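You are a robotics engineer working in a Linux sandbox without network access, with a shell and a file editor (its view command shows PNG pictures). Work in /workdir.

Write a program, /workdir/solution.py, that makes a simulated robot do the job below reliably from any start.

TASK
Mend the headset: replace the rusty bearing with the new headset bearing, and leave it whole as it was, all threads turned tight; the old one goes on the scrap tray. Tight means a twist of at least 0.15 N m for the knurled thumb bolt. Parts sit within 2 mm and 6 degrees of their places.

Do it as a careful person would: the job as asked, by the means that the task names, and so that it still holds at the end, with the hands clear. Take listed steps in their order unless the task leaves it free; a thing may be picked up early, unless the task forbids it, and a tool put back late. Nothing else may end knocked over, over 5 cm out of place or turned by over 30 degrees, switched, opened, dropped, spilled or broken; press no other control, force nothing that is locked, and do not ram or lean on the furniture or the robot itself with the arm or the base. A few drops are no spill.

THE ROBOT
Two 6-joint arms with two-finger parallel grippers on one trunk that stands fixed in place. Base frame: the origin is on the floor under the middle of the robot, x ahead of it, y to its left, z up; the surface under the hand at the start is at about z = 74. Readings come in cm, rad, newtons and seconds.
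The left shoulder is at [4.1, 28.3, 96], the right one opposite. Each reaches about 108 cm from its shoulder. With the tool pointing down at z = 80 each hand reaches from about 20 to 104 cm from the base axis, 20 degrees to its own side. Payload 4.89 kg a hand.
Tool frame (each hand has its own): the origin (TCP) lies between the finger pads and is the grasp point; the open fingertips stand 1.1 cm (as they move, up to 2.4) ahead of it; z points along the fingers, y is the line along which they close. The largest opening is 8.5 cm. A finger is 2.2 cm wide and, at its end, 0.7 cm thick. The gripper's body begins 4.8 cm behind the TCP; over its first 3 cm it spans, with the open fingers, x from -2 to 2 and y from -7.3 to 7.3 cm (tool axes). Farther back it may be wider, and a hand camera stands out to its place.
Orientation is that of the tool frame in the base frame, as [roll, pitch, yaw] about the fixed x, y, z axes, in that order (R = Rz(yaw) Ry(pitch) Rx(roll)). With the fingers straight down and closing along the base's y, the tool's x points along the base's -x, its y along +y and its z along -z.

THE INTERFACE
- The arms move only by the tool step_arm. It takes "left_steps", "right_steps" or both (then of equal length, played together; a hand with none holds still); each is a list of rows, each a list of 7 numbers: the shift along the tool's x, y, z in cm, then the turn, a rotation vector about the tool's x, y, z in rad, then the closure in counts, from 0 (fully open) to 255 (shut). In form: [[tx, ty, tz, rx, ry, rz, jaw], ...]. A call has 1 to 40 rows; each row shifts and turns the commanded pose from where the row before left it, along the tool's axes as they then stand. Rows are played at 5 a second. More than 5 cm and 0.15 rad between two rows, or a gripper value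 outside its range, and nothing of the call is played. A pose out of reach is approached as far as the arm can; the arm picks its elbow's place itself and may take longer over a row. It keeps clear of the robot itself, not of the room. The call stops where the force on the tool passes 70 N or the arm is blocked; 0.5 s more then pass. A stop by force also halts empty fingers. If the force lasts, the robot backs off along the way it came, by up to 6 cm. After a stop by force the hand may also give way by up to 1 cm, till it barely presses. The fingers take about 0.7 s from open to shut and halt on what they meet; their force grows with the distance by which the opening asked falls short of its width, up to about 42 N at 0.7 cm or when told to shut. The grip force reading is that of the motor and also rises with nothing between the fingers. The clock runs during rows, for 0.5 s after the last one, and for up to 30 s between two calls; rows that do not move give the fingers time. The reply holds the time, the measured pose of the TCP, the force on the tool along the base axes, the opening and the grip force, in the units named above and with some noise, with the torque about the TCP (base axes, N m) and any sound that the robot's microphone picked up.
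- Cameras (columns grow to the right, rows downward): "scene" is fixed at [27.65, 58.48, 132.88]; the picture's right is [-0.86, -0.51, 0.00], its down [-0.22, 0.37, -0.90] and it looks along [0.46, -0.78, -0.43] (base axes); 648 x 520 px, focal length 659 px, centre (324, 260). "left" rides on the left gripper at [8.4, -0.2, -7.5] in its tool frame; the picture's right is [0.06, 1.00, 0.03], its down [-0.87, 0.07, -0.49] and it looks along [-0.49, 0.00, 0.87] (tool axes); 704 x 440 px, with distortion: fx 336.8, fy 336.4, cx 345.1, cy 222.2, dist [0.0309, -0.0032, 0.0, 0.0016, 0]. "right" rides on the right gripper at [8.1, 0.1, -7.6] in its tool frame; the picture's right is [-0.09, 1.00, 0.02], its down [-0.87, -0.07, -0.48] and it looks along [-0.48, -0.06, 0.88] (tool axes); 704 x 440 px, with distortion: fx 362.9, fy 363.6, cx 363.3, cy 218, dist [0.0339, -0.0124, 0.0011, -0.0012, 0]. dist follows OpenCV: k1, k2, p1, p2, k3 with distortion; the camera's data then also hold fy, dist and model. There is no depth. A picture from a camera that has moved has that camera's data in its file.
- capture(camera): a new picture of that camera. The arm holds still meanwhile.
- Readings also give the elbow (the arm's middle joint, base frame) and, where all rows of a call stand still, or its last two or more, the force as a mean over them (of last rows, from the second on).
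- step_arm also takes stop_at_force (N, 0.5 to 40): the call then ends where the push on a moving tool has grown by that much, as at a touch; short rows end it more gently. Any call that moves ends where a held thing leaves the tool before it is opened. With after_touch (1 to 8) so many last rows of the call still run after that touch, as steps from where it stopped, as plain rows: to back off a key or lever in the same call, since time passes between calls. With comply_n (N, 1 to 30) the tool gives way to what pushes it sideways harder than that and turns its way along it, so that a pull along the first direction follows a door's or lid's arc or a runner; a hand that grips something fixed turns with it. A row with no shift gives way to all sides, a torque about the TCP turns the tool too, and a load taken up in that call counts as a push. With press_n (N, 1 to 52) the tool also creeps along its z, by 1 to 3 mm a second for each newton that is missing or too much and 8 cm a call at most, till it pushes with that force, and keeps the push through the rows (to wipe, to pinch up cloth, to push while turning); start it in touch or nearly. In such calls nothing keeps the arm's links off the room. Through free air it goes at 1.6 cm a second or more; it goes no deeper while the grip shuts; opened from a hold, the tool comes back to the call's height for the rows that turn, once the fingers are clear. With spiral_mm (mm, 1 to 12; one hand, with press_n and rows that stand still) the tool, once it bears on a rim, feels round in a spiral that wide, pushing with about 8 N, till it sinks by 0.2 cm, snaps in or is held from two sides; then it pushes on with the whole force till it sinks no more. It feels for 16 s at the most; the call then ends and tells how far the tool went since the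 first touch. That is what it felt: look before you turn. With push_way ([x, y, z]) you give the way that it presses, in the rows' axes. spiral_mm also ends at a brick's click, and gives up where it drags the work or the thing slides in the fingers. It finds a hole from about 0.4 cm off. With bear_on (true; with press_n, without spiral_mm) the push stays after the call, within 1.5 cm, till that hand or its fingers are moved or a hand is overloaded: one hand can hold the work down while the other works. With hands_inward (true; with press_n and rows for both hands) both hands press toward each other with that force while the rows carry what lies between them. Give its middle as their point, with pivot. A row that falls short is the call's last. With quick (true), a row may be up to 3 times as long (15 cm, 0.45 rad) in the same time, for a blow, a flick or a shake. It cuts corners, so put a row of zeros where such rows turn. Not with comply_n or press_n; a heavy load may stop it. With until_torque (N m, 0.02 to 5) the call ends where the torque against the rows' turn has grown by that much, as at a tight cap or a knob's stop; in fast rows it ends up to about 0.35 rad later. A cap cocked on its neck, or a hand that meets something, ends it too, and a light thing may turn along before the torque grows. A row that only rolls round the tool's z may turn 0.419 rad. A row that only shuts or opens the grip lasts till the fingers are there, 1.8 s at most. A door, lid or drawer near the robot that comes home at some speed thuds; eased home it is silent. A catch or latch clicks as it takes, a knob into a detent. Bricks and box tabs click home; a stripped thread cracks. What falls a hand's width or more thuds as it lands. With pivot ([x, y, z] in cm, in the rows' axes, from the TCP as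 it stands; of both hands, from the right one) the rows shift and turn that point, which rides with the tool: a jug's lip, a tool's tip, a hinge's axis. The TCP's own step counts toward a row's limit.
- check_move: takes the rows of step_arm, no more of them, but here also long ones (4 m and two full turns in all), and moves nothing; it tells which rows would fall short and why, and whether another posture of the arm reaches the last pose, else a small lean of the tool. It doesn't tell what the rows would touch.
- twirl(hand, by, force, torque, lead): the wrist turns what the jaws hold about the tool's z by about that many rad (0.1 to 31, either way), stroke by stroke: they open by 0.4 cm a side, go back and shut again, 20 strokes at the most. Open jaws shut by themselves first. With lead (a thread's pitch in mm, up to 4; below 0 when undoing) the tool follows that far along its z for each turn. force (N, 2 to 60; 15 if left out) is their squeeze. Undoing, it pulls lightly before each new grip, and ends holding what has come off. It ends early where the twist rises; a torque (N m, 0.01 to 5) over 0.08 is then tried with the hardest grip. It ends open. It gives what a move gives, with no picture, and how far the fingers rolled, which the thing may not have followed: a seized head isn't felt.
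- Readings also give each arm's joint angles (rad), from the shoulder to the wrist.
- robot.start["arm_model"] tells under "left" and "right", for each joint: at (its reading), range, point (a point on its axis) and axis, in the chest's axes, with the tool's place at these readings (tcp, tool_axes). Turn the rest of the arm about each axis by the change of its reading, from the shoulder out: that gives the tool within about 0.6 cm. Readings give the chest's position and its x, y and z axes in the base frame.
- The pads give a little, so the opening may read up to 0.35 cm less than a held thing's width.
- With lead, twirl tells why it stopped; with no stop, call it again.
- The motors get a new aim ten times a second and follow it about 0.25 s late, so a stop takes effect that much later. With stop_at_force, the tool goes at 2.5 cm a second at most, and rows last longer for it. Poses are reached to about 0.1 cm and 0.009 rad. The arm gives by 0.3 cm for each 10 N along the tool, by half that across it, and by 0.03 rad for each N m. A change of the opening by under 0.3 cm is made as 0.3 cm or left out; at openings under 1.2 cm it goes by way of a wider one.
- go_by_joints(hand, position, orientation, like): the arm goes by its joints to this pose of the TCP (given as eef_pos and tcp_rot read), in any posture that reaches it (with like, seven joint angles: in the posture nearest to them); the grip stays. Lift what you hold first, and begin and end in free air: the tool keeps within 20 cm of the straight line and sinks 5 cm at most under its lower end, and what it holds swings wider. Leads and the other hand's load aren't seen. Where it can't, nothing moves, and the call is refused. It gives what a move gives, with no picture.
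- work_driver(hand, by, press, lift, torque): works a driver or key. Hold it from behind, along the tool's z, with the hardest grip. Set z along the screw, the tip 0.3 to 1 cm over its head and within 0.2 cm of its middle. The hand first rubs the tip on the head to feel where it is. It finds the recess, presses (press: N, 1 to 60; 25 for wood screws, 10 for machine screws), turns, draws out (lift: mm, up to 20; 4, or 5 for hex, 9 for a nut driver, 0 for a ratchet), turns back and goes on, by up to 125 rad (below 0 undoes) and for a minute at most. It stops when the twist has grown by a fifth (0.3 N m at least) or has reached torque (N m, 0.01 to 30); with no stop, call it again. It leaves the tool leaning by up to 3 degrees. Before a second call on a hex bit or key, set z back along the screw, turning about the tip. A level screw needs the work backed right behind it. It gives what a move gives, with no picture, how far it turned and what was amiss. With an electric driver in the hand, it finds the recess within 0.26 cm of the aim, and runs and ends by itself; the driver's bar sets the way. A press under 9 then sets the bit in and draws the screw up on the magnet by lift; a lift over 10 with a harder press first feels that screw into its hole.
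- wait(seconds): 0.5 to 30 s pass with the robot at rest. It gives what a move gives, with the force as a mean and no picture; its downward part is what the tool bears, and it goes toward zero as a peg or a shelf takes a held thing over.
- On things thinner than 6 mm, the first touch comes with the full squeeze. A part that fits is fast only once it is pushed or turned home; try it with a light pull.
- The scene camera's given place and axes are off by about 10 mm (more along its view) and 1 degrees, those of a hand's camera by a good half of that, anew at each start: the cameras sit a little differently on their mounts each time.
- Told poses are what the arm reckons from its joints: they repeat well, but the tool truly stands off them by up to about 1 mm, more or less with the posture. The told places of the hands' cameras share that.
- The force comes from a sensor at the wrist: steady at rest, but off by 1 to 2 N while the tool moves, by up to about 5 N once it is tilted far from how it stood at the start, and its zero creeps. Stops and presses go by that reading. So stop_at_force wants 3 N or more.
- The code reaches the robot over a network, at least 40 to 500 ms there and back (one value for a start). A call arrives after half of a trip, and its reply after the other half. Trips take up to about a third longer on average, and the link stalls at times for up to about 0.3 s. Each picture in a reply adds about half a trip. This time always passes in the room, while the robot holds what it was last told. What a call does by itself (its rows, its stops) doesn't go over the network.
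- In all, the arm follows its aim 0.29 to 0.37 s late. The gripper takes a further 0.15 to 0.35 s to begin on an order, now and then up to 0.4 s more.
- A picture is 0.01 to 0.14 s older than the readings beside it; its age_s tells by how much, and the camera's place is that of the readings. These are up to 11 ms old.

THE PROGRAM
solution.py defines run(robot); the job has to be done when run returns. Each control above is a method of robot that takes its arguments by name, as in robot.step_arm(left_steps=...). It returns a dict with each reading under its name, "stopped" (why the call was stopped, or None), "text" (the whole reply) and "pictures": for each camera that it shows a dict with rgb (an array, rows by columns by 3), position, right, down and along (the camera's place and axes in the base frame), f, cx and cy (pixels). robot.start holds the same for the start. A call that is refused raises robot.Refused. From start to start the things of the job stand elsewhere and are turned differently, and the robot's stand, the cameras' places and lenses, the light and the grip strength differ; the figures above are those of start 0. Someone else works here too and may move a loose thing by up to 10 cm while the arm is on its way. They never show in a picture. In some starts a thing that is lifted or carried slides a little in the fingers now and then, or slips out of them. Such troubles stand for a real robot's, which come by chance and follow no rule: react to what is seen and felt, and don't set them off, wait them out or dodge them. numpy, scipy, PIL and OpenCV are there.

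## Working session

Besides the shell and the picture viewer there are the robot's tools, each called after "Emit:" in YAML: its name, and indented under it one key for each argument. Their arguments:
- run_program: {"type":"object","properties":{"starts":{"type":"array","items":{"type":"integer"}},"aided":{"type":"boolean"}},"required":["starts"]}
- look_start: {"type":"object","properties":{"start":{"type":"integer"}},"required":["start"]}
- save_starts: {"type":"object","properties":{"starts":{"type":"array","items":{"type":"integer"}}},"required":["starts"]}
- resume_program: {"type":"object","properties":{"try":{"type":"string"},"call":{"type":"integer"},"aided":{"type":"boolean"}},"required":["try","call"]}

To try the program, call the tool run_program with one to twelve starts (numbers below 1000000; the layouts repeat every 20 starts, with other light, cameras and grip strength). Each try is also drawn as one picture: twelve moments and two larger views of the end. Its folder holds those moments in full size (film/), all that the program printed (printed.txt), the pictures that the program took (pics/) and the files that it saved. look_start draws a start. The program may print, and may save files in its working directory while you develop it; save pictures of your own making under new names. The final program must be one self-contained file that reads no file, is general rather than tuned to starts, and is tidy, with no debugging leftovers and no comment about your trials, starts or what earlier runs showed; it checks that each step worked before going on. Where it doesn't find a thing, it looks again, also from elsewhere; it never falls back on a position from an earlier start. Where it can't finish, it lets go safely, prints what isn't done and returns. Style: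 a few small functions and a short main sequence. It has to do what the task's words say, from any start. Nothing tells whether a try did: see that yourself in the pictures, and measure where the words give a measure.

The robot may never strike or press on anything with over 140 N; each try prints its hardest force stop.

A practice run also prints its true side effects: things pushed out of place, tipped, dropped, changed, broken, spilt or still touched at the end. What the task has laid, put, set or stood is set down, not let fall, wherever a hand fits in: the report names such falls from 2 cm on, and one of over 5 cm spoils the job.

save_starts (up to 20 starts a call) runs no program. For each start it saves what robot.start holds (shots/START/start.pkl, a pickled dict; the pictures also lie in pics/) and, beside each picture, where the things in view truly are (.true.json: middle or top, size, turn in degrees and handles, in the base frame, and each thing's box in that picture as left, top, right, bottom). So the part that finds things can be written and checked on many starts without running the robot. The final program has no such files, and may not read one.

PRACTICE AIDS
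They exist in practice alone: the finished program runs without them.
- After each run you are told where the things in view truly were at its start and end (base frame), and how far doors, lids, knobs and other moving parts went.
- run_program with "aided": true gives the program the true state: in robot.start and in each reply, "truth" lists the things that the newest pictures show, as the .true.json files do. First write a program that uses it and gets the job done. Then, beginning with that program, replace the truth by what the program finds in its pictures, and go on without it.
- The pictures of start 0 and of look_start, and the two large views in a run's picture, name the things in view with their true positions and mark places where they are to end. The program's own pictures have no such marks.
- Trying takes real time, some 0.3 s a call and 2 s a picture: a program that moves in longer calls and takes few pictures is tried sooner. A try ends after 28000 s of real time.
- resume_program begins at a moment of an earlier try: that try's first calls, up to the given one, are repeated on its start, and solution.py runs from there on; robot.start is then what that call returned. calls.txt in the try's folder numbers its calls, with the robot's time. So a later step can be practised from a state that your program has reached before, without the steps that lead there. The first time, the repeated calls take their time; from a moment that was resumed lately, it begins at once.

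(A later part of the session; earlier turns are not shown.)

```bash
cd /workdir && wc -l dev/p*.py && cat dev/p0_head.py dev/p1_shapes.py dev/p2_vision.py
```

```text
   16 dev/p0_head.py
  115 dev/p1_shapes.py
  152 dev/p2_vision.py
   93 dev/p3_hand.py
  248 dev/p4_job.py
   21 dev/p9_log.py
  645 total
"""Mend the headset: strip the fork, swap the rusty bearing for the new one and build it up again.

The right hand takes the stack off and puts it back; the left hand, leaning so that the steerer
passes its palm, changes the bearing. Lengths are in cm and angles in degrees. The pose of a thing
is [x, y, z, yaw] of the middle of its foot.
"""
from dataclasses import dataclass

import cv2
import numpy as np
from scipy.ndimage import map_coordinates
from scipy.optimize import least_squares
from scipy.spatial import ConvexHull
from scipy.spatial.transform import Rotation


# ---------------------------------------------------------------- what the things look like

def red(rgb):
    return (rgb[..., 0] - rgb[..., 1]) / (rgb.sum(-1) + 30)


def teal(rgb):
    return -red(rgb)


def blue(rgb):
    return (rgb[..., 2] - rgb[..., 0]) / (rgb.sum(-1) + 30)


def gold(rgb):
    return -blue(rgb)


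def pale(rgb):
    return np.log(rgb[..., 1] + 25) / 3


def dark(rgb):
    return -np.log(rgb.max(-1) + 25) / 3


def lathe(*profile):
    """Points of a round solid about the z axis, from (radius, height) pairs."""
    a = np.linspace(0, 2 * np.pi, 48, endpoint=False)
    return np.vstack([np.c_[r * np.cos(a), r * np.sin(a), np.full(48, z)] for r, z in profile])


def pipe(radius, start, end):
    way = np.subtract(end, start)
    turn = Rotation.align_vectors([way], [[0, 0, 1]])[0]
    return turn.apply(lathe((radius, 0), (radius, np.linalg.norm(way)))) + start


def box(xs, ys, zs):
    return np.array([[x, y, z] for x in xs for y in ys for z in zs], float)


def fingertip(gap):
    """How far the fingertips stand ahead of the TCP at this opening."""
    return np.interp(gap, [0, 1.5, 2.5, 3.5, 4.7, 5.85, 7.2, 8.5], [2.43, 2.46, 2.41, 2.33, 2.18, 1.96, 1.6, 1.11])


def finger_solids(gap):
    """The pads and links of both fingers in the tool's axes, with a little to spare."""
    y, z = gap / 2 - 0.1, fingertip(gap) + 0.15
    pad = np.vstack([box((-1.25, 1.25), (y, y + 1), [z]), box((-1.25, 1.25), (y, y + 1.8), [z - 4])])
    links = np.vstack([box((-1.6, 1.6), (y, y + 3), [z - 3.6]), box((-2, 2), (y, 7.5), [-5])])
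    return [solid * [1, side, 1] for solid in (pad, links) for side in (-1, 1)]


@dataclass(eq=False)
class Shape:
    """A thing as the camera sees it: convex solids of one tint, with the rims of a hole through them."""
    name: str
    tint: object
    solids: list
    rims: tuple = ()
    period: int = 0  # the turn after which it looks the same; 0 for round things
    screens: tuple = ()  # solids of other things that hide a part of it

    @property
    def height(self):
        return max(solid[:, 2].max() for solid in self.solids)


def bore(radius, *heights):
    return tuple(lathe((radius, z)) for z in heights)


BOARD = Shape('board', pale, [box((-22, 22), (-15.5, 15.5), [0])], period=180)
PLATE = Shape('fork stand', blue, [box((-7, 7), (-7, 7), (0.3, 1.28))], period=90)
HOLDER = Shape('bolt holder', dark, [lathe((0.37, 0))])
TRAY = Shape('scrap tray', red, [box((-5.4, 5.4), (-4.4, 4.4), (0.3, 2.6))], period=180)
BEARING = Shape('new bearing', blue, [lathe((1.9, 0.7))], bore(1.65, 0.7))
RUSTY = Shape('rusty bearing', dark, [lathe((2.05, 0), (2.05, 0.7))], bore(1.48, 0.05, 0.65))
BOLT = Shape('thumb bolt', blue, [lathe((1.2, 4))])
CAP = Shape('top cap', red, [lathe((1.72, 0.63), (1.72, 1.07))])
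BOLTED_CAP = Shape('top cap', red, CAP.solids, screens=(lathe((1.4, 1.7), (1.4, 2.8)),))
SPACER = Shape('spacer', gold, [lathe((1.8, 0), (1.8, 1.2))], bore(1.48, 0.05, 1.15))
COVER = Shape('bearing cover', dark, [lathe((2.35, 0), (2.35, 0.35), (1.85, 0.9))], bore(1.48, 0.05, 0.9))
STEM = Shape('stem', dark, [lathe((1.93, 0), (1.93, 4)), pipe(1.95, [5, -2, 2], [5, 2, 2]),
                            box((1.6, 4), (-1.25, 1.25), (0.6, 3.4)), box((-2.7, -1.6), (-0.9, 0.9), (0.4, 3.6))],
             bore(1.48, 0.05, 3.95), 360)
TUBE = Shape('head tube', teal, [lathe((2.4, 0), (2.4, 9)), pipe(1.27, [0, 0, 7.2], [-5.6, 0, 7.2]),
                                 pipe(1.55, [-1, 0, 3.6], [-5.1, 0, 2.1])], period=360)


@dataclass(eq=False)
class Part:
    shape: Shape
    width: float  # between the fingers
    hold: float  # height of the fingertips over its foot
    seat: float  # height of its foot over the board in the whole headset
    ledges: tuple  # heights over its seat at which it can catch on the way down
    slot: tuple = ()  # where it waits, in the board's axes
    lean: float = 0  # of the hand that holds it


STEERER_TOP, BOLT_TOP, CLEAR = 19.6, 21.95, 22.5  # heights over the board
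BOARD_THICKNESS = 1.2
THUMB_BOLT = Part(BOLT, 2.5, 2.7, 18.5, (1.85, 0.2))
STACK = [Part(CAP, 3.47, 0.68, 19.25, (0.35,), (17.5, -1)),
         Part(STEM, 3.89, 1.2, 15.85, (3.75,), (2, -12)),
         Part(SPACER, 3.61, 0.15, 14.65, (4.95,), (-6.5, -12)),
         Part(COVER, 4.68, 0.09, 13.75, (5.85,), (-14, -11.5)),
         Part(TUBE, 4.79, 8.05, 4.75, (14.85, 6.5, 0.6), (17.5, -10.5))]
OLD_BEARING = Part(RUSTY, 4.08, 0.1, 4.65, (14.95,), lean=38)
NEW_BEARING = Part(BEARING, 4.08, 0.1, 4.65, (14.95,), lean=38)


# ---------------------------------------------------------------- seeing

def spin(yaw):
    return Rotation.from_euler('z', yaw, degrees=True).as_matrix()


def placed(points, pose):
    return np.asarray(points) @ spin(pose[3]).T + pose[:3]


class View:
    """A picture with its camera, whose told place is corrected by fix (a shift and a turn)."""

    def __init__(self, picture, fix):
        self.picture = picture
        axes = np.array([picture['right'], picture['down'], picture['along']]).T
        self.place = picture['position'] + axes @ fix[:3]
        self.axes = axes @ Rotation.from_rotvec(fix[3:], degrees=True).as_matrix()

    def project(self, points):
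        p = self.picture
        q = (points - self.place) @ self.axes
        x, y = np.moveaxis(np.clip(q[..., :2] / np.maximum(q[..., 2:], 0.1), -1.5, 1.5), -1, 0)
        k1, k2, p1, p2, k3 = p.get('dist', np.zeros(5))
        r = x * x + y * y
        radial = 1 + r * (k1 + r * (k2 + r * k3))
        u = x * radial + 2 * p1 * x * y + p2 * (r + 2 * x * x)
        v = y * radial + 2 * p2 * x * y + p1 * (r + 2 * y * y)
        return np.stack([u * p['f'] + p['cx'], v * p.get('fy', p['f']) + p['cy']], -1)

    def shows(self, pixels):
        """Which pixels lie in the picture and off the hand's own fingers."""
        clear = np.ones(self.picture['rgb'].shape[:2], np.uint8)
        for solid in self.picture['fingers']:
            cv2.fillConvexPoly(clear, cv2.convexHull(self.project(solid).astype(np.int32)), 0)
        return map_coordinates(clear, [pixels[..., 1], pixels[..., 0]], order=0) > 0

    def colours(self, pixels):
        at = [pixels[..., 1], pixels[..., 0]]
        return np.stack([map_coordinates(self.picture['rgb'][..., c], at, float, 1, 'nearest')
                         for c in range(3)], -1)

    def cast(self, points, z):
        """Where the lines of sight through the points meet the level z."""
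        rays = points - self.place
        return self.place[:2] + rays[:, :2] * (z - self.place[2]) / rays[:, 2:]


def scan(view, shape, guess, reach, cell):
    """The pose, up to reach from the guess, where the shape's tint stands out best from its surroundings."""
    z = guess[2] + shape.height / 2
    half = int((max(np.linalg.norm(s, axis=1).max() for s in shape.solids) * 1.3 + 1) / cell)
    steps = np.arange(-half - int(reach / cell), half + int(reach / cell) + 1) * cell
    x, y = np.meshgrid(guess[0] + steps, guess[1] + steps)
    pixels = view.project(np.dstack([x, y, np.full_like(x, z)]))
    shown = view.shows(pixels).astype(float)
    tint = shape.tint(view.colours(pixels)) * shown

    def mask(points, yaw):
        flat = (view.cast(placed(points, np.r_[guess[:3], yaw]), z) - guess[:2]) / cell + half
        corners = cv2.convexHull(np.round(flat * 8).astype(np.int32))
        return cv2.fillConvexPoly(np.zeros((2 * half + 1,) * 2, np.uint8), corners, 1, shift=3)

    def mean(area):
        total, share = (cv2.filter2D(a, -1, area / area.sum())[half:-half, half:-half] for a in (tint, shown))
        return np.where(share > 0.5, total / np.maximum(share, 0.5), np.nan)

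    found, band = [], cv2.getStructuringElement(cv2.MORPH_ELLIPSE, (9, 9))
    for yaw in guess[3] + np.arange(-shape.period / 2, shape.period / 2 + 1, 5):
        body = np.max([mask(solid, yaw) for solid in shape.solids], 0)
        if shape.rims:
            body = body * (1 - np.min([mask(rim, yaw) for rim in shape.rims], 0))
        score = np.nan_to_num(mean(body - cv2.erode(body, band)) - mean(cv2.dilate(body, band) - body))
        row, col = np.add(np.unravel_index(score.argmax(), score.shape), half)
        found.append((score.max(), x[row, col], y[row, col], guess[2], yaw))
    return np.array(max(found)[1:])


def outline(view, shape, pose):
    """Points of the shape that form its outline in the picture, and the outward normals there."""
    solids, rims, screens = ([ConvexHull(view.project(placed(body, pose)), qhull_options='QJ') for body in bodies]
                             for bodies in (shape.solids, shape.rims, shape.screens))
    points, normals = [], []
    for body, hull in zip([*shape.solids, *shape.rims], solids + rims):
        for (a, b), line in zip(hull.simplices, hull.equations):
            count = int(min(np.linalg.norm(hull.points[a] - hull.points[b]) / 6, 30)) + 1
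            points += [body[a] + (body[b] - body[a]) * (k + 0.5) / count for k in range(count)]
            normals += [-line[:2] if hull in rims else line[:2]] * count
    points, normals = np.array(points), np.array(normals)
    beyond = view.project(placed(points, pose)) + 2.5 * normals

    def within(hulls):
        return sum((beyond @ hull.equations[:, :2].T + hull.equations[:, 2]).max(1) < 0 for hull in hulls)

    free = (within(solids) == 0) | (within(rims) == max(len(rims), 1))
    keep = free & (within(screens) == 0) & view.shows(beyond)
    return points[keep], normals[keep]


def edges(view, shape, pose, reach):
    """Match the outline with the places, up to reach pixels across it, where the shape's tint falls off."""
    points, normals = outline(view, shape, pose)
    pixels = view.project(placed(points, pose))
    steps = np.arange(-reach - 2, reach + 2.1, 0.25)
    rgb = view.colours(pixels[:, None] + normals[:, None] * steps[:, None])
    fall = shape.tint(rgb[:, :-16]) - shape.tint(rgb[:, 16:])
    slope = np.linalg.norm(rgb[:, 4:-12] - rgb[:, 12:-4], axis=-1)
    steps = steps[8:-8]
    best = (fall * np.sqrt(slope) * (1 - 0.4 * (steps / reach) ** 2)).argmax(1)
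    weight = (abs(steps - steps[best, None]) <= 1.5) * slope ** 4 + 1e-9
    shift = weight @ steps / weight.sum(1)
    clear = fall[np.arange(len(best)), best] > 0.035
    return points[clear], normals[clear], (pixels + normals * shift[:, None])[clear], len(points)


def misfit(view, match, pose):
    points, normals, pixels, _ = match
    return ((view.project(placed(points, pose)) - pixels) * normals).sum(1)


def refine(view, shape, pose):
    """Fit place and yaw to the picture; also gives the share of the outline that then agrees with it."""
    free = np.eye(4)[[0, 1, 3] if shape.period else [0, 1]]
    for reach in (10, 6, 3, 3):
        match = edges(view, shape, pose, reach)
        step = least_squares(lambda d: np.r_[misfit(view, match, pose + d @ free), 0.02 * d],
                             np.zeros(len(free)), loss='cauchy', f_scale=reach / 4).x
        pose = pose + step @ free
    return pose, (abs(misfit(view, match, pose)) < 1.5).sum() / max(match[3], 30)


def calibrate(pictures, stand, height_known):
    """Fit the camera's mounting error and the pose of the fork stand to views of the whole headset.

    Also gives the share of the outlines that then agrees with the pictures.
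    """
    plate, cap = (PLATE, np.zeros(4)), (BOLTED_CAP, np.array([0, 0, 19.25, 0]))
    state = np.r_[np.zeros(6), stand]
    for reach, marks in [(24, [plate]), (10, [plate]), *((r, [plate, cap]) for r in (16, 8, 4, 3))]:
        matches = [[(edges(View(p, state[:6]), shape, state[6:] + up, reach), up) for shape, up in marks]
                   for p in pictures]

        def errors(s):
            views = [View(p, s[:6]) for p in pictures]
            return np.concatenate([misfit(v, m, s[6:] + up) for v, ms in zip(views, matches) for m, up in ms])

        free = np.delete(np.eye(10), [8] if height_known else [], 0)
        state = state + least_squares(lambda d: np.r_[errors(state + d @ free), (state + d @ free)[:6]],
                                      np.zeros(len(free)), loss='cauchy', f_scale=reach / 4).x @ free
    return state[:6], state[6:], (abs(errors(state)) < 1.5).sum() / sum(m[3] for ms in matches for m, _ in ms)
```

```bash
cd /workdir && cat dev/p3_hand.py dev/p4_job.py dev/p9_log.py dev/build.sh
```

```text
# ---------------------------------------------------------------- moving

class Trouble(Exception):
    """A step did not work."""


UP = np.array([0.0, 0.0, 1.0])


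def tool_axes(heading, lean=0.0):
    """Fingers down and leaning toward the heading, with the camera behind them."""
    return Rotation.from_euler('ZY', [heading, -lean], degrees=True).as_matrix() @ np.diag([-1.0, 1, -1])


class Hand:
    """One arm: aim and aim_axes are the commanded pose, place and axes the measured one."""

    def __init__(self, robot, side):
        self.robot, self.side = robot, side
        self.jaw, self.fix, self.heading, self.stand = 0.0, np.zeros(6), 0.0, None
        self.note(robot.start)

    def note(self, reply):
        self.reply = reply
        self.aim = self.place = np.array(reply[self.side + '_eef_pos'])
        self.aim_axes = self.axes = Rotation.from_euler('xyz', reply[self.side + '_tcp_rot']).as_matrix()
        self.gap = reply[self.side + '_finger_gap']

    def move(self, place, axes=None, speed=18.0, rest=0, **stop):
        """Go there in a straight line at speed cm/s; false if something stopped the hand."""
        start, start_axes = self.aim, self.aim_axes
        axes = start_axes if axes is None else axes
        way, turn = place - start, Rotation.from_matrix(start_axes.T @ axes).as_rotvec()
        count = int(max(np.linalg.norm(way) * 5 / speed, np.linalg.norm(turn) / 0.14)) + 1
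        rows = [[*Rotation.from_rotvec(-turn * i / count).apply(way @ start_axes) / count, *turn / count, self.jaw]
                for i in range(count)] + [[0] * 6 + [self.jaw]] * rest
        for first in range(0, len(rows), 40):
            self.note(self.robot.step_arm(**{self.side + '_steps': np.array(rows[first:first + 40]).tolist()}, **stop))
            if self.reply['stopped']:
                place = start + way * ((self.place - start) @ way) / max(way @ way, 1e-9)
                break
        if np.linalg.norm(place - self.place) < 0.6 and np.abs(axes - self.axes).max() < 0.04:
            self.aim, self.aim_axes = np.array(place, float), axes
            return not self.reply['stopped']
        return False

    def to_height(self, z, speed=18.0, **stop):
        return self.move(np.r_[self.aim[:2], z], speed=speed, **stop)

    def feel(self, z):
        """Sink slowly toward z; true if the hand or its load touched something."""
        return not self.to_height(z, 0.7, stop_at_force=4)

    def ease(self, place):
        """Come down on a place in short steps, each making up for what the joints' friction left over."""
        if not self.move(place + 0.45 * UP, speed=2.5, stop_at_force=6):
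            return False
        return all(self.move(place + height * UP + np.clip(self.aim - self.place, -0.2, 0.2), stop_at_force=6)
                   for height in (0.3, 0.15, 0))

    def travel(self, place, axes, level):
        """Rise to the level, cross over and come down on the place."""
        level = max(level, place[2])
        if np.linalg.norm(place[:2] - self.aim[:2]) > 2.5:
            rose = self.aim[2] > level - 0.1 or self.to_height(level)
            if not (rose and self.move(np.r_[place[:2], level], axes)):
                return False
        return self.move(place, axes, rest=1)

    def open(self, gap):
        self.jaw = np.interp(gap, [0, 2.52, 3.53, 4.73, 5.85, 8.5], [255, 180, 150, 115, 80, 0])
        self.move(self.aim, rest=2)

    def shut(self):
        self.open(0)

    def twirl(self, by, **options):
        self.note(self.robot.twirl(hand=self.side, by=by, force=30, lead=float(np.sign(by)), **options))
        return self.reply['stopped'] or ''

    def look(self):
        picture = self.robot.capture(camera=self.side)['pictures'][self.side]
        fingers = [solid @ self.axes.T + self.place for solid in finger_solids(self.gap)]
        return View({**picture, 'fingers': fingers}, self.fix)

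    def look_from(self, place, axes):
        self.move(np.array(place, float), axes, rest=2)
        return self.look()

    def withdraw(self):
        self.travel(np.array([42.0, 30 if self.side == 'left' else -48, 112]), tool_axes(0), 112)


# ---------------------------------------------------------------- finding things

def find_stand(hand):
    """A rough pose of the fork stand, looking from several places if need be."""
    for x, y in [(52, -14), (42, -28), (58, 0), (42, -4), (60, -34)]:
        view = hand.look_from([x, y, 116], tool_axes(0))
        stand, share = refine(view, PLATE, scan(view, PLATE, np.array([x + 8, y, 75.2, -90]), 25, 0.3))
        if share > 0.3:
            return stand
    raise Trouble('the headset was not found')


def survey(hand, stand, wide, headings):
    """Calibrate the hand's camera on the headset and fix the headset's pose, its height by touch."""
    views = [hand.look_from(stand[:3] + [x, y, 39], tool_axes(0, lean)) for x, y, lean in wide]
    views += [hand.look_from(stand[:3] + (BOLT_TOP + 9) * UP, tool_axes(heading)) for heading in headings]
    pictures = [view.picture for view in views]
    top = np.r_[calibrate(pictures, stand, False)[1][:2], stand[2] + BOLT_TOP]
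    hand.shut()
    hand.move(top + (fingertip(0) + 2.5) * UP)
    if not hand.feel(top[2]):
        raise Trouble('the thumb bolt was not felt')
    hand.fix, stand, share = calibrate(pictures, np.r_[top[:2], hand.place[2] - fingertip(0) - BOLT_TOP, stand[3]], True)
    hand.to_height(hand.aim[2] + 3)
    hand.open(6)
    if share < 0.5:
        raise Trouble('the pictures of the headset do not agree')
    views = [View(picture, hand.fix) for picture in pictures]
    hand.stand = max((stand + [0, 0, 0, turn] for turn in (0, 90, -90, -180)), key=lambda pose: sum(
        len(edges(view, part.shape, pose + [0, 0, part.seat, 0], 2)[0])
        for view in views for part in STACK if part.shape.period))
    LOG('survey', hand.fix, hand.stand, share)
    return views


def best_fit(views, shape, guess, reach, cell):
    return max((refine(view, shape, scan(view, shape, guess, reach, cell)) for view in views), key=lambda fit: fit[1])


def locate(hand, shape, guess):
    """The pose of a thing from close by; if it is not at the guess, it is sought from higher up."""
    axes, level = tool_axes(hand.heading), hand.stand[2] + CLEAR + 3
    near = guess
    for aside in ([0, 0], [6, 6], [-6, -6], [-8, 8], None):
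        hand.travel(near[:3] + (shape.height + 6.5) * UP, axes, level)
        pose, share = best_fit([hand.look()], shape, near, 2, 0.1)
        LOG('locate', shape.name, pose, share)
        if share > 0.6:
            return pose
        if aside:
            hand.travel(np.r_[guess[:2] + aside, level + 3], axes, level)
            near = best_fit([hand.look()], shape, guess, 14, 0.15)[0]
    raise Trouble(f'the {shape.name} was not found')


# ---------------------------------------------------------------- handling the parts

def seat_of(hand, part):
    return hand.stand + [0, 0, part.seat, 0]


def check_hold(hand, part):
    if abs(hand.gap - part.width) > 0.3:
        raise Trouble(f'the {part.shape.name} is not in the hand')


def pick(hand, part, pose):
    """Grip the part and lift it clear; gives the place of its foot in the tool's axes."""
    axes = tool_axes(pose[3] + 180 if part.shape.period else hand.heading, part.lean)
    grip = pose[:3] + part.hold * UP - axes @ [1.1 if part.lean else 0, 0, fingertip(part.width)]
    level = grip[2] - pose[2] + hand.stand[2] + CLEAR
    hand.open(part.width + 1.4)
    if not (hand.travel(grip + 1.5 * UP, axes, level) and hand.ease(grip)):
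        LOG('blocked', part.shape.name, hand.place - grip)
    hand.shut()
    LOG('grip', part.shape.name, hand.place - grip, hand.gap)
    check_hold(hand, part)
    foot = (pose[:3] - hand.place) @ hand.axes
    hand.look()
    hand.to_height(hand.aim[2] + 1.5, 2.5, stop_at_force=30)
    hand.to_height(level, 8)
    check_hold(hand, part)
    hand.look()
    return foot


def bring(hand, part, foot, target, height, axes=None):
    """Carry the held part until its foot is this high over the target."""
    axes = tool_axes(hand.heading, part.lean) if axes is None else axes
    offset = axes @ foot
    hand.travel(target[:3] + height * UP - offset, axes, hand.stand[2] + CLEAR - offset[2])
    check_hold(hand, part)
    hand.look()


def let_go(hand, part, spare=1.4):
    hand.open(part.width + spare)
    hand.to_height(hand.aim[2] + 4, 8)


def set_down(hand, part, foot, target):
    bring(hand, part, foot, target, 1.0)
    if not hand.feel(hand.aim[2] - 2.6):
        raise Trouble(f'nothing was felt under the {part.shape.name}')
    pose = np.r_[hand.place + hand.axes @ foot, hand.stand[3]]
    LOG('down', part.shape.name, pose, pose[:3] - target[:3])
    let_go(hand, part, 0.8)
    return np.r_[pose[:2], target[2], pose[3]]


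SEARCH = [radius * np.array([np.cos(a), np.sin(a), 0])
          for radius, count in ((0, 1), (0.11, 6), (0.22, 12)) for a in np.arange(count) * 2 * np.pi / count]


def insert(hand, part, foot, target, ledges, slack=0.15):
    """Lower the held part on to its target, feeling around wherever it catches."""
    def height():
        return (hand.place + hand.axes @ foot)[2] - target[2]

    def sink(to, slow):
        z = hand.aim[2] - height() + to
        return not hand.feel(z) if slow else hand.to_height(z, 2.5, stop_at_force=8)

    bring(hand, part, foot, target, ledges[0] + 1.2)
    hand.ease(target[:3] + (ledges[0] + 0.3) * UP - hand.axes @ foot)
    for ledge in ledges:
        if height() > ledge + 0.6:
            sink(ledge + 0.4, False)
        centre, axes = hand.place, hand.aim_axes
        for shift in SEARCH + [None]:
            sink(max(ledge - 0.6, -0.3), True)
            LOG('insert', part.shape.name, ledge, hand.place + hand.axes @ foot - target[:3], hand.reply[hand.side + '_contact_force'])
            check_hold(hand, part)
            if height() < max(ledge - 0.3, slack):
                break
            if shift is None:
                raise Trouble(f'the {part.shape.name} does not go home')
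            if not shift.any():
                continue
            hand.to_height(hand.aim[2] + 0.6, 3)
            if part.shape is TUBE and ledge == ledges[-1]:
                hand.move(hand.aim, Rotation.from_rotvec(np.cross(shift, UP) / 8).as_matrix() @ axes)
            else:
                hand.ease(np.r_[centre[:2], hand.place[2] - 0.4] + shift)
    if height() > 0.6:
        sink(0.4, False)
    for _ in range(3):
        sink(-0.4, True)
        LOG('seated', part.shape.name, hand.place + hand.axes @ foot - target[:3], hand.reply[hand.side + '_contact_force'])
        if height() < slack:
            return
    raise Trouble(f'the {part.shape.name} is not seated')


# ---------------------------------------------------------------- the steps of the job

def remove_bolt(hand, board):
    """Unscrew the thumb bolt and stand it in its holder; gives its pose there."""
    hole = locate(hand, HOLDER, np.r_[placed([16, 8, 3], board), 0])
    grip = hand.stand[:3] + (BOLT_TOP - BOLT.height + THUMB_BOLT.hold + fingertip(THUMB_BOLT.width)) * UP
    hand.travel(grip + 2.5 * UP, tool_axes(hand.heading), grip[2] + 3)
    hand.open(4)
    hand.ease(grip)
    if not any('come off' in hand.twirl(-25) for _ in range(4)):
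        raise Trouble('the thumb bolt does not come off')
    hand.jaw = 255
    foot = (np.r_[hand.stand[:2], hand.place[2] - THUMB_BOLT.hold - fingertip(hand.gap)] - hand.place) @ hand.axes
    hand.to_height(hand.aim[2] + 3.5, 4)
    hand.move(hand.aim, hand.aim_axes @ spin(-np.degrees(hand.reply['right_joint angles'][6])))
    rest = hole - [0, 0, 2.4, 0]
    insert(hand, THUMB_BOLT, foot, rest, (2.7,), 0.8)
    let_go(hand, THUMB_BOLT)
    return rest


def swap_bearing(hand, tray, bearing):
    tray = locate_tray(hand, tray)
    foot = pick(hand, OLD_BEARING, seat_of(hand, OLD_BEARING))
    set_down(hand, OLD_BEARING, foot, tray + [0, 0, 0.4, 0])
    hand.open(6)
    foot = pick(hand, NEW_BEARING, locate(hand, BEARING, bearing))
    insert(hand, NEW_BEARING, foot, seat_of(hand, NEW_BEARING), NEW_BEARING.ledges)
    let_go(hand, NEW_BEARING)
    hand.look()


def locate_tray(hand, tray):
    hand.travel(hand.stand[:3] + [10, 14, 34], tool_axes(0), 0)
    pose, share = best_fit([hand.look()], TRAY, tray, 15, 0.3)
    LOG('tray', pose, share)
    return pose


def fit_bolt(hand, rest):
    foot = pick(hand, THUMB_BOLT, locate(hand, BOLT, rest))
    insert(hand, THUMB_BOLT, foot, seat_of(hand, THUMB_BOLT), THUMB_BOLT.ledges, 0.4)
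    for _ in range(4):
        why = hand.twirl(25, torque=0.3)
        LOG('twirl', hand.place, hand.reply['text'].split('\n')[-4:])
        if why:
            break
    let_go(hand, THUMB_BOLT)
    hand.move(hand.aim, hand.aim_axes @ spin(-np.degrees(hand.reply['right_joint angles'][6])))
    hand.move(hand.stand[:3] + (BOLT_TOP + 4.2) * UP, tool_axes(hand.heading))
    hand.look()
    hand.shut()
    hand.feel(hand.aim[2] - 2.5)
    LOG('top', hand.place[2] - fingertip(0) - BOLT_TOP - hand.stand[2])
    hand.to_height(hand.aim[2] + 3)
    hand.open(8.5)


def mend(left, right):
    left.withdraw()
    views = survey(right, find_stand(right), [(-4, -4, -12)], (0, 150, 75))
    right.heading = right.stand[3] + 180
    board, share = best_fit(views[:1], BOARD, np.r_[right.stand[:3], -90], 8, 0.5)
    LOG('board', board, share)
    right.withdraw()
    views = survey(left, right.stand, [(6, 14, 0)], (40, -110, -35))
    left.heading = -22
    tray = best_fit(views[:1], TRAY, left.stand + [30, 15, -BOARD_THICKNESS, 0], 25, 0.3)[0]
    bearing = best_fit(views[:1], BEARING, left.stand + [19, 14, 0.8, 0], 15, 0.08)[0]
    left.withdraw()
    bolt = remove_bolt(right, board)
    parked = {}
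    for part in STACK:
        foot = pick(right, part, seat_of(right, part))
        parked[part] = set_down(right, part, foot, placed([*part.slot, 0], board))
    right.withdraw()
    swap_bearing(left, tray, bearing)
    left.withdraw()
    for part in reversed(STACK):
        foot = pick(right, part, locate(right, part.shape, parked[part]))
        insert(right, part, foot, seat_of(right, part), part.ledges)
        let_go(right, part)
        right.look_from(right.stand[:3] + 27 * UP, None)
    fit_bolt(right, bolt)
    right.withdraw()


def run(robot):
    left, right = Hand(robot, 'left'), Hand(robot, 'right')
    try:
        mend(left, right)
        print('done')
    except Trouble as trouble:
        print('Not done:', trouble)


import pickle as _pickle
_events, _lines, _count = [], [], [0]
def LOG(*a):
    np.set_printoptions(precision=2, suppress=True, linewidth=200)
    _lines.append(f'{_count[0]} ' + ' '.join(f'{x:.2f}' if isinstance(x, float) else str(x) for x in a))
class _Logged:
    def __init__(s, robot): s._r = robot; s.start = robot.start; s.Refused = robot.Refused
    def __getattr__(s, name):
        def call(**kw):
            r = getattr(s._r, name)(**kw); _count[0] += 1
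            _events.append((_count[0], name, kw, {k: v for k, v in r.items() if k != 'pictures'}, {c: {k: v for k, v in p.items() if k != 'rgb'} for c, p in r.get('pictures', {}).items()}))
            return r
        return call
_run = run
def run(robot):
    try:
        _run(_Logged(robot))
    finally:
        _pickle.dump(_events, open('events.pkl', 'wb')); open('log.txt', 'w').write('\n'.join(_lines) + '\n')
cd /workdir; cat dev/p0_head.py dev/p1_shapes.py dev/p2_vision.py dev/p3_hand.py dev/p4_job.py > solution.py
if [ "$1" = final ]; then sed -i '/^ *LOG(/d' solution.py; else cat dev/p9_log.py >> solution.py; fi
python3 -c "import solution"; rm -rf __pycache__; date
```

```bash
cd /workdir && for s in 41 42 47 54; do echo == $s; cut -c1-150 runs/007_start$s/log.txt | grep -v "^.* locate" | tail -n 52; done
```

```text
== 41
17 survey [ 0.25 -0.66  0.26 -0.01  0.91 -0.33] [ 52.84 -23.38  75.9  -77.26] 0.76
17 board [ 50.93 -25.03  75.9  -93.88] 0.92
33 survey [-0.03 -0.23  0.31 -0.02 -0.21  0.1 ] [ 52.79 -23.38  75.87 -77.39] 0.75
60 insert thumb bolt 2.70 [ 0.01 -0.06  2.15] [0.4, 0.7, -0.2]
62 seated thumb bolt [ 0.06 -0.05  0.17] [0.2, 0.3, 0.6]
73 grip top cap [ 0.04 -0.06 -0.02] 3.48
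81 down top cap [ 48.79 -42.51  75.93 -77.26] [ 0.05 -0.08  0.03]
92 grip stem [ 0.02 -0.01  0.02] 3.88
100 down stem [ 38.77 -26.23  75.9  -77.26] [-0.05 -0.02 -0.  ]
111 grip spacer [ 0.03 -0.02  0.03] 3.59
119 down spacer [ 39.33 -17.79  75.92 -77.26] [-0.07 -0.05  0.02]
130 grip bearing cover [0.03 0.03 0.08] 4.67
138 down bearing cover [ 40.3  -10.36  75.88 -77.26] [-0.1  -0.07 -0.02]
149 grip head tube [ 0.01 -0.03  0.04] 4.81
157 down head tube [ 39.2  -41.95  75.94 -77.26] [-0.06 -0.16  0.04]
165 tray [94.99 -7.14 74.67  2.38] 0.91
173 grip rusty bearing [ 0.02 -0.01  0.08] 4.08
181 down rusty bearing [ 95.17  -6.95  75.14 -77.39] [0.18 0.18 0.07]
195 grip new bearing [ 0.09 -0.02 -0.01] 4.08
207 insert new bearing 14.95 [ 0.03 -0.01 14.84] [-1.0, -0.8, 1.6]
208 insert new bearing 14.95 [-0.    0.02 14.77] [0.2, -0.6, 0.7]
214 insert new bearing 14.95 [ 0.3  -0.08 14.95] [-0.5, 0.0, 1.3]
220 insert new bearing 14.95 [ 0.21  0.02 14.9 ] [-1.3, 0.3, 0.8]
226 insert new bearing 14.95 [-0.02  0.06 14.28] [-1.5, 0.1, 0.6]
228 seated new bearing [-0.05  0.09 -0.05] [-0.1, -0.3, 1.1]
244 grip head tube [-0.03  0.07 -0.04] 4.81
256 insert head tube 14.85 [-0.04  0.03 14.3 ] [-0.5, -0.4, -2.1]
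258 insert head tube 6.50 [ 0.03 -0.04  5.89] [-0.9, 0.2, -2.1]
260 insert head tube 0.60 [ 0.02 -0.09  0.42] [0.3, 0.4, -2.2]
261 insert head tube 0.60 [ 0.   -0.07  0.43] [-0.2, 0.2, -2.5]
264 insert head tube 0.60 [ 0.12 -0.08  0.44] [-0.5, -0.1, -2.0]
267 insert head tube 0.60 [0.08 0.04 0.43] [-0.1, 0.1, -3.0]
270 insert head tube 0.60 [0.04 0.07 0.41] [0.5, 0.5, -2.3]
273 insert head tube 0.60 [-0.01 -0.05  0.41] [-0.1, -0.2, -2.3]
276 insert head tube 0.60 [ 0.02 -0.13  0.51] [0.6, -0.1, -3.3]
279 insert head tube 0.60 [ 0.08 -0.15  0.42] [-0.2, 0.9, -2.5]
282 insert head tube 0.60 [ 0.13 -0.08  0.42] [-1.4, -0.7, -2.4]
285 insert head tube 0.60 [ 0.13 -0.01  0.74] [-0.6, -0.8, -3.0]
288 insert head tube 0.60 [0.09 0.15 0.44] [0.0, 0.0, -2.1]
291 insert head tube 0.60 [0.06 0.21 0.56] [-0.2, 0.5, -2.7]
294 insert head tube 0.60 [-0.01  0.16  1.04] [-0.5, -0.4, -2.9]
297 insert head tube 0.60 [-0.05  0.15  1.43] [1.8, -0.8, -3.3]
300 insert head tube 0.60 [-0.06  0.    1.78] [0.5, -1.0, -4.4]
303 insert head tube 0.60 [-0.04 -0.09  2.27] [0.4, -0.8, -2.4]
306 insert head tube 0.60 [-0.07 -0.26  0.4 ] [0.9, 0.6, -1.9]
309 insert head tube 0.60 [-0.   -0.32  0.41] [-0.2, 0.1, -2.4]
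312 insert head tube 0.60 [ 0.08 -0.32  0.39] [-0.7, 1.7, -2.5]
315 insert head tube 0.60 [ 0.16 -0.26  0.38] [-1.2, 1.3, -3.1]
== 42
17 survey [ 0.17  0.25 -0.76  0.02 -0.12  0.25] [ 64.54  -9.73  75.34 -91.23] 0.73
17 board [ 60.87  -8.49  75.34 -83.84] 0.83
33 survey [ 0.16 -0.53  0.17 -0.07 -0.47  0.25] [ 64.47  -9.86  75.41 -91.16] 0.75
61 insert thumb bolt 2.70 [-0.01  0.03  2.13] [-0.3, 0.4, -0.2]
63 seated thumb bolt [0.01 0.02 0.24] [-0.5, 0.3, 0.4]
74 grip top cap [ 0.02  0.06 -0.02] 3.47
82 down top cap [ 61.85 -25.97  75.38 -91.23] [0.09 0.03 0.04]
93 grip stem [ 0.01 -0.1  -0.  ] 3.88
101 down stem [ 49.23 -11.73  75.37 -91.23] [0.07 0.04 0.03]
112 grip spacer [ 0.06 -0.04  0.01] 3.60
120 down spacer [ 48.25  -3.33  75.35 -91.23] [ 0.01 -0.02  0.01]
131 grip bearing cover [0.03 0.05 0.06] 4.69
139 down bearing cover [ 48.01   4.11  75.37 -91.23] [ 0.08 -0.09  0.03]
150 grip head tube [ 0.03 -0.01 -0.  ] 4.79
158 down head tube [ 52.45 -27.07  75.33 -91.23] [ 0.15 -0.06 -0.01]
166 tray [  96.25    9.82   74.21 -161.66] 0.94
174 grip rusty bearing [-0.01  0.01 -0.04] 4.08
182 down rusty bearing [ 96.06   9.81  74.66 -91.16] [-0.19 -0.01  0.05]
196 grip new bearing [-0.01  0.01  0.06] 4.05
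208 insert new bearing 14.95 [-0.03  0.04 14.71] [0.9, 0.3, -1.4]
209 insert new bearing 14.95 [-0.04  0.03 14.52] [-2.0, 1.4, -0.3]
211 seated new bearing [-0.04  0.06 -0.05] [1.2, -0.1, 0.2]
232 grip head tube [ 0.05  0.03 -0.04] 4.79
244 insert head tube 14.85 [-0.03 -0.01 14.26] [-0.2, -0.3, -3.1]
246 insert head tube 6.50 [-0.03 -0.11  6.4 ] [-1.5, -2.1, -2.2]
247 insert head tube 6.50 [-0.03 -0.05  6.43] [-0.8, 0.1, -3.2]
253 insert head tube 6.50 [ 0.1  -0.08  6.51] [-1.1, 0.0, -3.3]
259 insert head tube 6.50 [-0.03  0.05  6.43] [-2.3, -2.8, -3.1]
265 insert head tube 6.50 [-0.06  0.11  6.44] [-0.7, -0.8, -3.3]
271 insert head tube 6.50 [-0.1  -0.02  6.4 ] [-0.9, 0.0, -2.9]
277 insert head tube 6.50 [-0.09 -0.09  6.27] [-0.5, -0.6, -3.2]
283 insert head tube 6.50 [ 0.02 -0.11  6.4 ] [-0.7, -0.3, -2.6]
289 insert head tube 6.50 [ 0.06 -0.08  6.56] [-4.7, -2.1, -3.3]
295 insert head tube 6.50 [0.03 0.01 6.46] [-1.0, -0.3, -0.6]
301 insert head tube 6.50 [ 0.03 -0.    6.45] [-0.8, -0.4, -3.7]
307 insert head tube 6.50 [-0.11  0.05  6.48] [-0.9, -0.5, -3.2]
313 insert head tube 6.50 [-0.22  0.02  6.5 ] [0.8, -0.6, -3.5]
319 insert head tube 6.50 [-0.27 -0.03  6.51] [0.2, -0.2, -3.1]
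325 insert head tube 6.50 [-0.29 -0.06  6.52] [0.6, 0.4, -3.3]
331 insert head tube 6.50 [-0.22 -0.18  6.42] [1.3, -0.3, -2.2]
337 insert head tube 6.50 [-0.17 -0.2   6.31] [-0.4, 0.7, -3.4]
343 insert head tube 6.50 [-0.12 -0.25  6.38] [-0.7, 0.5, -2.8]
349 insert head tube 6.50 [-0.04 -0.22  6.42] [-0.9, -0.3, -2.8]
355 insert head tube 6.50 [-0.05 -0.14  6.41] [0.0, -0.5, -2.9]
== 47
17 survey [ 0.04 -0.1  -0.14 -0.35  0.36 -0.15] [ 59.71 -10.13  74.7  -64.06] 0.72
17 board [ 57.   -13.41  74.7  -79.1 ] 0.77
33 survey [-1.17 -0.01 -0.49 -0.17 -0.23  0.66] [ 59.61 -10.14  74.65 -63.98] 0.75
60 insert thumb bolt 2.70 [-0.06  0.01  2.14] [-0.2, 0.0, 0.2]
62 seated thumb bolt [-0.09 -0.01  0.14] [0.4, -0.3, 1.6]
73 grip top cap [ 0.05 -0.06  0.05] 3.47
81 down top cap [ 59.4  -30.82  74.7  -64.06] [ 0.07 -0.03 -0.  ]
92 grip stem [-0.03 -0.03  0.03] 3.89
100 down stem [ 45.62 -17.71  74.67 -64.06] [ 0.02 -0.06 -0.03]
111 grip spacer [-0.05  0.03  0.07] 3.60
119 down spacer [ 43.92  -9.35  74.68 -64.06] [-0.07 -0.05 -0.02]
130 grip bearing cover [ 0.03 -0.04 -0.04] 4.68
138 down bearing cover [ 42.96  -1.84  74.72 -64.06] [-0.1   0.    0.02]
149 grip head tube [-0.05 -0.03 -0.02] 4.81
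157 down head tube [ 50.05 -32.68  74.7  -64.06] [ 0.04 -0.1  -0.  ]
165 tray [ 90.98   6.58  73.45 -42.02] 0.74
173 grip rusty bearing [ 0.   -0.02 -0.04] 4.09
181 down rusty bearing [ 90.78   6.55  73.95 -63.98] [-0.19 -0.03  0.1 ]
195 grip new bearing [ 0.02 -0.07 -0.02] 4.09
207 insert new bearing 14.95 [-0.02  0.07 14.73] [1.2, -0.2, -1.2]
208 insert new bearing 14.95 [-0.03  0.09 14.47] [2.4, 2.1, -0.2]
210 seated new bearing [-0.05  0.07 -0.03] [3.1, 1.5, -0.3]
226 grip head tube [-0.02 -0.02  0.02] 4.81
238 insert head tube 14.85 [-0.05  0.04 14.29] [0.3, 0.3, -1.1]
240 insert head tube 6.50 [ 0.03 -0.1   6.02] [2.1, -1.7, -0.7]
242 insert head tube 0.60 [ 0.01 -0.07  0.36] [0.0, 0.3, -1.8]
243 insert head tube 0.60 [ 0.02 -0.07  0.38] [-0.2, 0.6, -1.9]
246 insert head tube 0.60 [ 0.13 -0.05  0.4 ] [0.4, 0.8, -2.7]
249 insert head tube 0.60 [0.09 0.04 0.35] [-0.1, -0.4, -2.0]
252 insert head tube 0.60 [-0.03  0.08  0.81] [0.6, 0.0, -2.1]
255 insert head tube 0.60 [-0.03  0.04  0.36] [2.4, -1.5, -3.3]
258 insert head tube 0.60 [ 0.02 -0.12  0.74] [0.6, -0.2, -2.4]
261 insert head tube 0.60 [ 0.08 -0.18  0.33] [-0.1, 1.2, -1.4]
264 insert head tube 0.60 [ 0.17 -0.11  0.73] [0.2, 0.4, -1.5]
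267 insert head tube 0.60 [0.18 0.03 0.3 ] [0.2, -0.3, -1.8]
270 insert head tube 0.60 [0.15 0.17 0.31] [-0.4, -0.9, -2.0]
273 insert head tube 0.60 [0.1  0.22 0.59] [-0.7, -0.4, -2.2]
276 insert head tube 0.60 [-0.02  0.21  0.6 ] [-0.1, -1.1, -2.5]
279 insert head tube 0.60 [-0.08  0.15  0.98] [0.1, -0.4, -2.2]
282 insert head tube 0.60 [-0.1   0.02  1.51] [-0.3, -0.8, -3.2]
285 insert head tube 0.60 [-0.1  -0.07  2.07] [-0.5, -0.8, -3.4]
288 insert head tube 0.60 [-0.02 -0.24  1.86] [1.4, 0.7, -2.4]
291 insert head tube 0.60 [ 0.05 -0.33  0.28] [0.6, 1.1, -1.4]
292 seated head tube [ 0.05 -0.31  0.26] [0.5, 1.2, -2.3]
293 seated head tube [ 0.05 -0.31  0.25] [0.7, 0.9, -1.7]
294 seated head tube [ 0.05 -0.31  0.23] [1.0, 1.6, -2.6]
== 54
17 board [ 52.82 -23.2   75.03 -94.86] 0.97
33 survey [-0.36 -0.21 -0.99  0.42  0.15  0.3 ] [  54.12  -24.27   75.09 -104.06] 0.79
60 insert thumb bolt 2.70 [ 0.02 -0.04  2.63] [0.6, 0.0, 0.9]
61 insert thumb bolt 2.70 [ 0.02 -0.04  2.64] [0.4, -0.1, 0.6]
67 insert thumb bolt 2.70 [0.11 0.03 2.6 ] [-0.3, 0.2, 0.7]
73 insert thumb bolt 2.70 [0.03 0.09 2.11] [-0.3, -0.1, -0.4]
75 seated thumb bolt [0.07 0.08 0.15] [0.2, 0.4, 0.4]
86 grip top cap [ 0.07 -0.   -0.06] 3.47
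94 down top cap [  50.38  -40.52   75.07 -103.87] [0.04 0.03 0.04]
105 grip stem [-0.03 -0.04 -0.02] 3.88
113 down stem [  40.69  -24.22   75.02 -103.87] [-0.01 -0.04 -0.01]
124 grip spacer [ 0.04 -0.   -0.04] 3.60
132 down spacer [  41.44  -15.71   75.06 -103.87] [0.02 0.   0.03]
143 grip bearing cover [-0.03  0.03  0.04] 4.69
151 down bearing cover [  42.47   -8.32   75.05 -103.87] [-0.08 -0.04  0.02]
162 grip head tube [-0.04 -0.    0.02] 4.79
170 down head tube [  40.93  -39.75   75.05 -103.87] [0.05 0.01 0.02]
178 tray [  89.6    -9.2    73.89 -152.54] 0.74
186 grip rusty bearing [ 0.02  0.03 -0.03] 4.05
194 down rusty bearing [  89.47   -9.26   74.33 -104.06] [-0.13 -0.06  0.04]
208 grip new bearing [-0.03  0.03  0.04] 4.08
220 insert new bearing 14.95 [-0.01  0.   14.82] [-0.2, 0.8, -1.2]
221 insert new bearing 14.95 [-0.01  0.03 14.34] [-0.5, 1.3, -0.2]
223 seated new bearing [-0.08  0.02 -0.04] [0.8, 0.9, -0.1]
239 grip head tube [ 0.07 -0.04 -0.  ] 4.79
251 insert head tube 14.85 [ 0.05 -0.1  14.32] [0.2, 0.3, -1.8]
253 insert head tube 6.50 [-0.02 -0.11  6.38] [0.2, 0.0, -2.2]
254 insert head tube 6.50 [-0.01 -0.09  6.4 ] [0.0, 0.6, -1.9]
260 insert head tube 6.50 [ 0.14 -0.09  6.55] [-0.1, 0.2, -1.6]
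266 insert head tube 6.50 [0.04 0.03 6.53] [-0.1, 0.3, -1.9]
272 insert head tube 6.50 [ 0.   -0.01  6.46] [0.0, 0.3, -1.7]
278 insert head tube 6.50 [-0.07 -0.12  5.95] [0.1, 0.4, -1.8]
280 insert head tube 0.60 [-0.04 -0.14  0.61] [0.1, 0.0, -1.6]
281 insert head tube 0.60 [-0.04 -0.14  0.61] [-0.1, 0.3, -1.4]
284 insert head tube 0.60 [ 0.09 -0.12  0.59] [0.2, 0.4, -1.5]
287 insert head tube 0.60 [ 0.06 -0.03  0.59] [0.3, 0.8, -1.7]
290 insert head tube 0.60 [-0.14 -0.01  0.58] [0.2, 0.4, -1.5]
293 insert head tube 0.60 [-0.24 -0.07  0.59] [-0.1, 0.3, -1.9]
296 insert head tube 0.60 [-0.1  -0.21  0.62] [-0.2, 0.0, -1.4]
299 insert head tube 0.60 [ 0.01 -0.17  0.6 ] [0.4, 0.4, -2.1]
302 insert head tube 0.60 [ 0.19 -0.09  0.59] [-0.2, 0.3, -1.6]
305 insert head tube 0.60 [ 0.21 -0.03  0.6 ] [0.4, 0.2, -1.5]
308 insert head tube 0.60 [0.09 0.1  0.65] [-0.4, 0.1, -1.3]
311 insert head tube 0.60 [-0.04  0.19  0.56] [0.6, -0.1, -1.6]
314 insert head tube 0.60 [-0.19  0.12  0.6 ] [0.0, 0.2, -1.6]
317 insert head tube 0.60 [-0.29  0.08  0.58] [0.4, 0.0, -1.9]
320 insert head tube 0.60 [-0.32 -0.07  0.59] [0.4, 0.4, -1.7]
323 insert head tube 0.60 [-0.28 -0.18  0.61] [0.7, 0.1, -1.7]
326 insert head tube 0.60 [-0.24 -0.31  0.61] [0.2, -0.1, -1.6]
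329 insert head tube 0.60 [-0.15 -0.35  0.58] [0.4, 0.1, -1.6]
332 insert head tube 0.60 [ 0.02 -0.37  0.6 ] [0.3, 0.5, -1.9]
335 insert head tube 0.60 [ 0.1  -0.28  0.59] [0.4, 0.1, -1.6]
```

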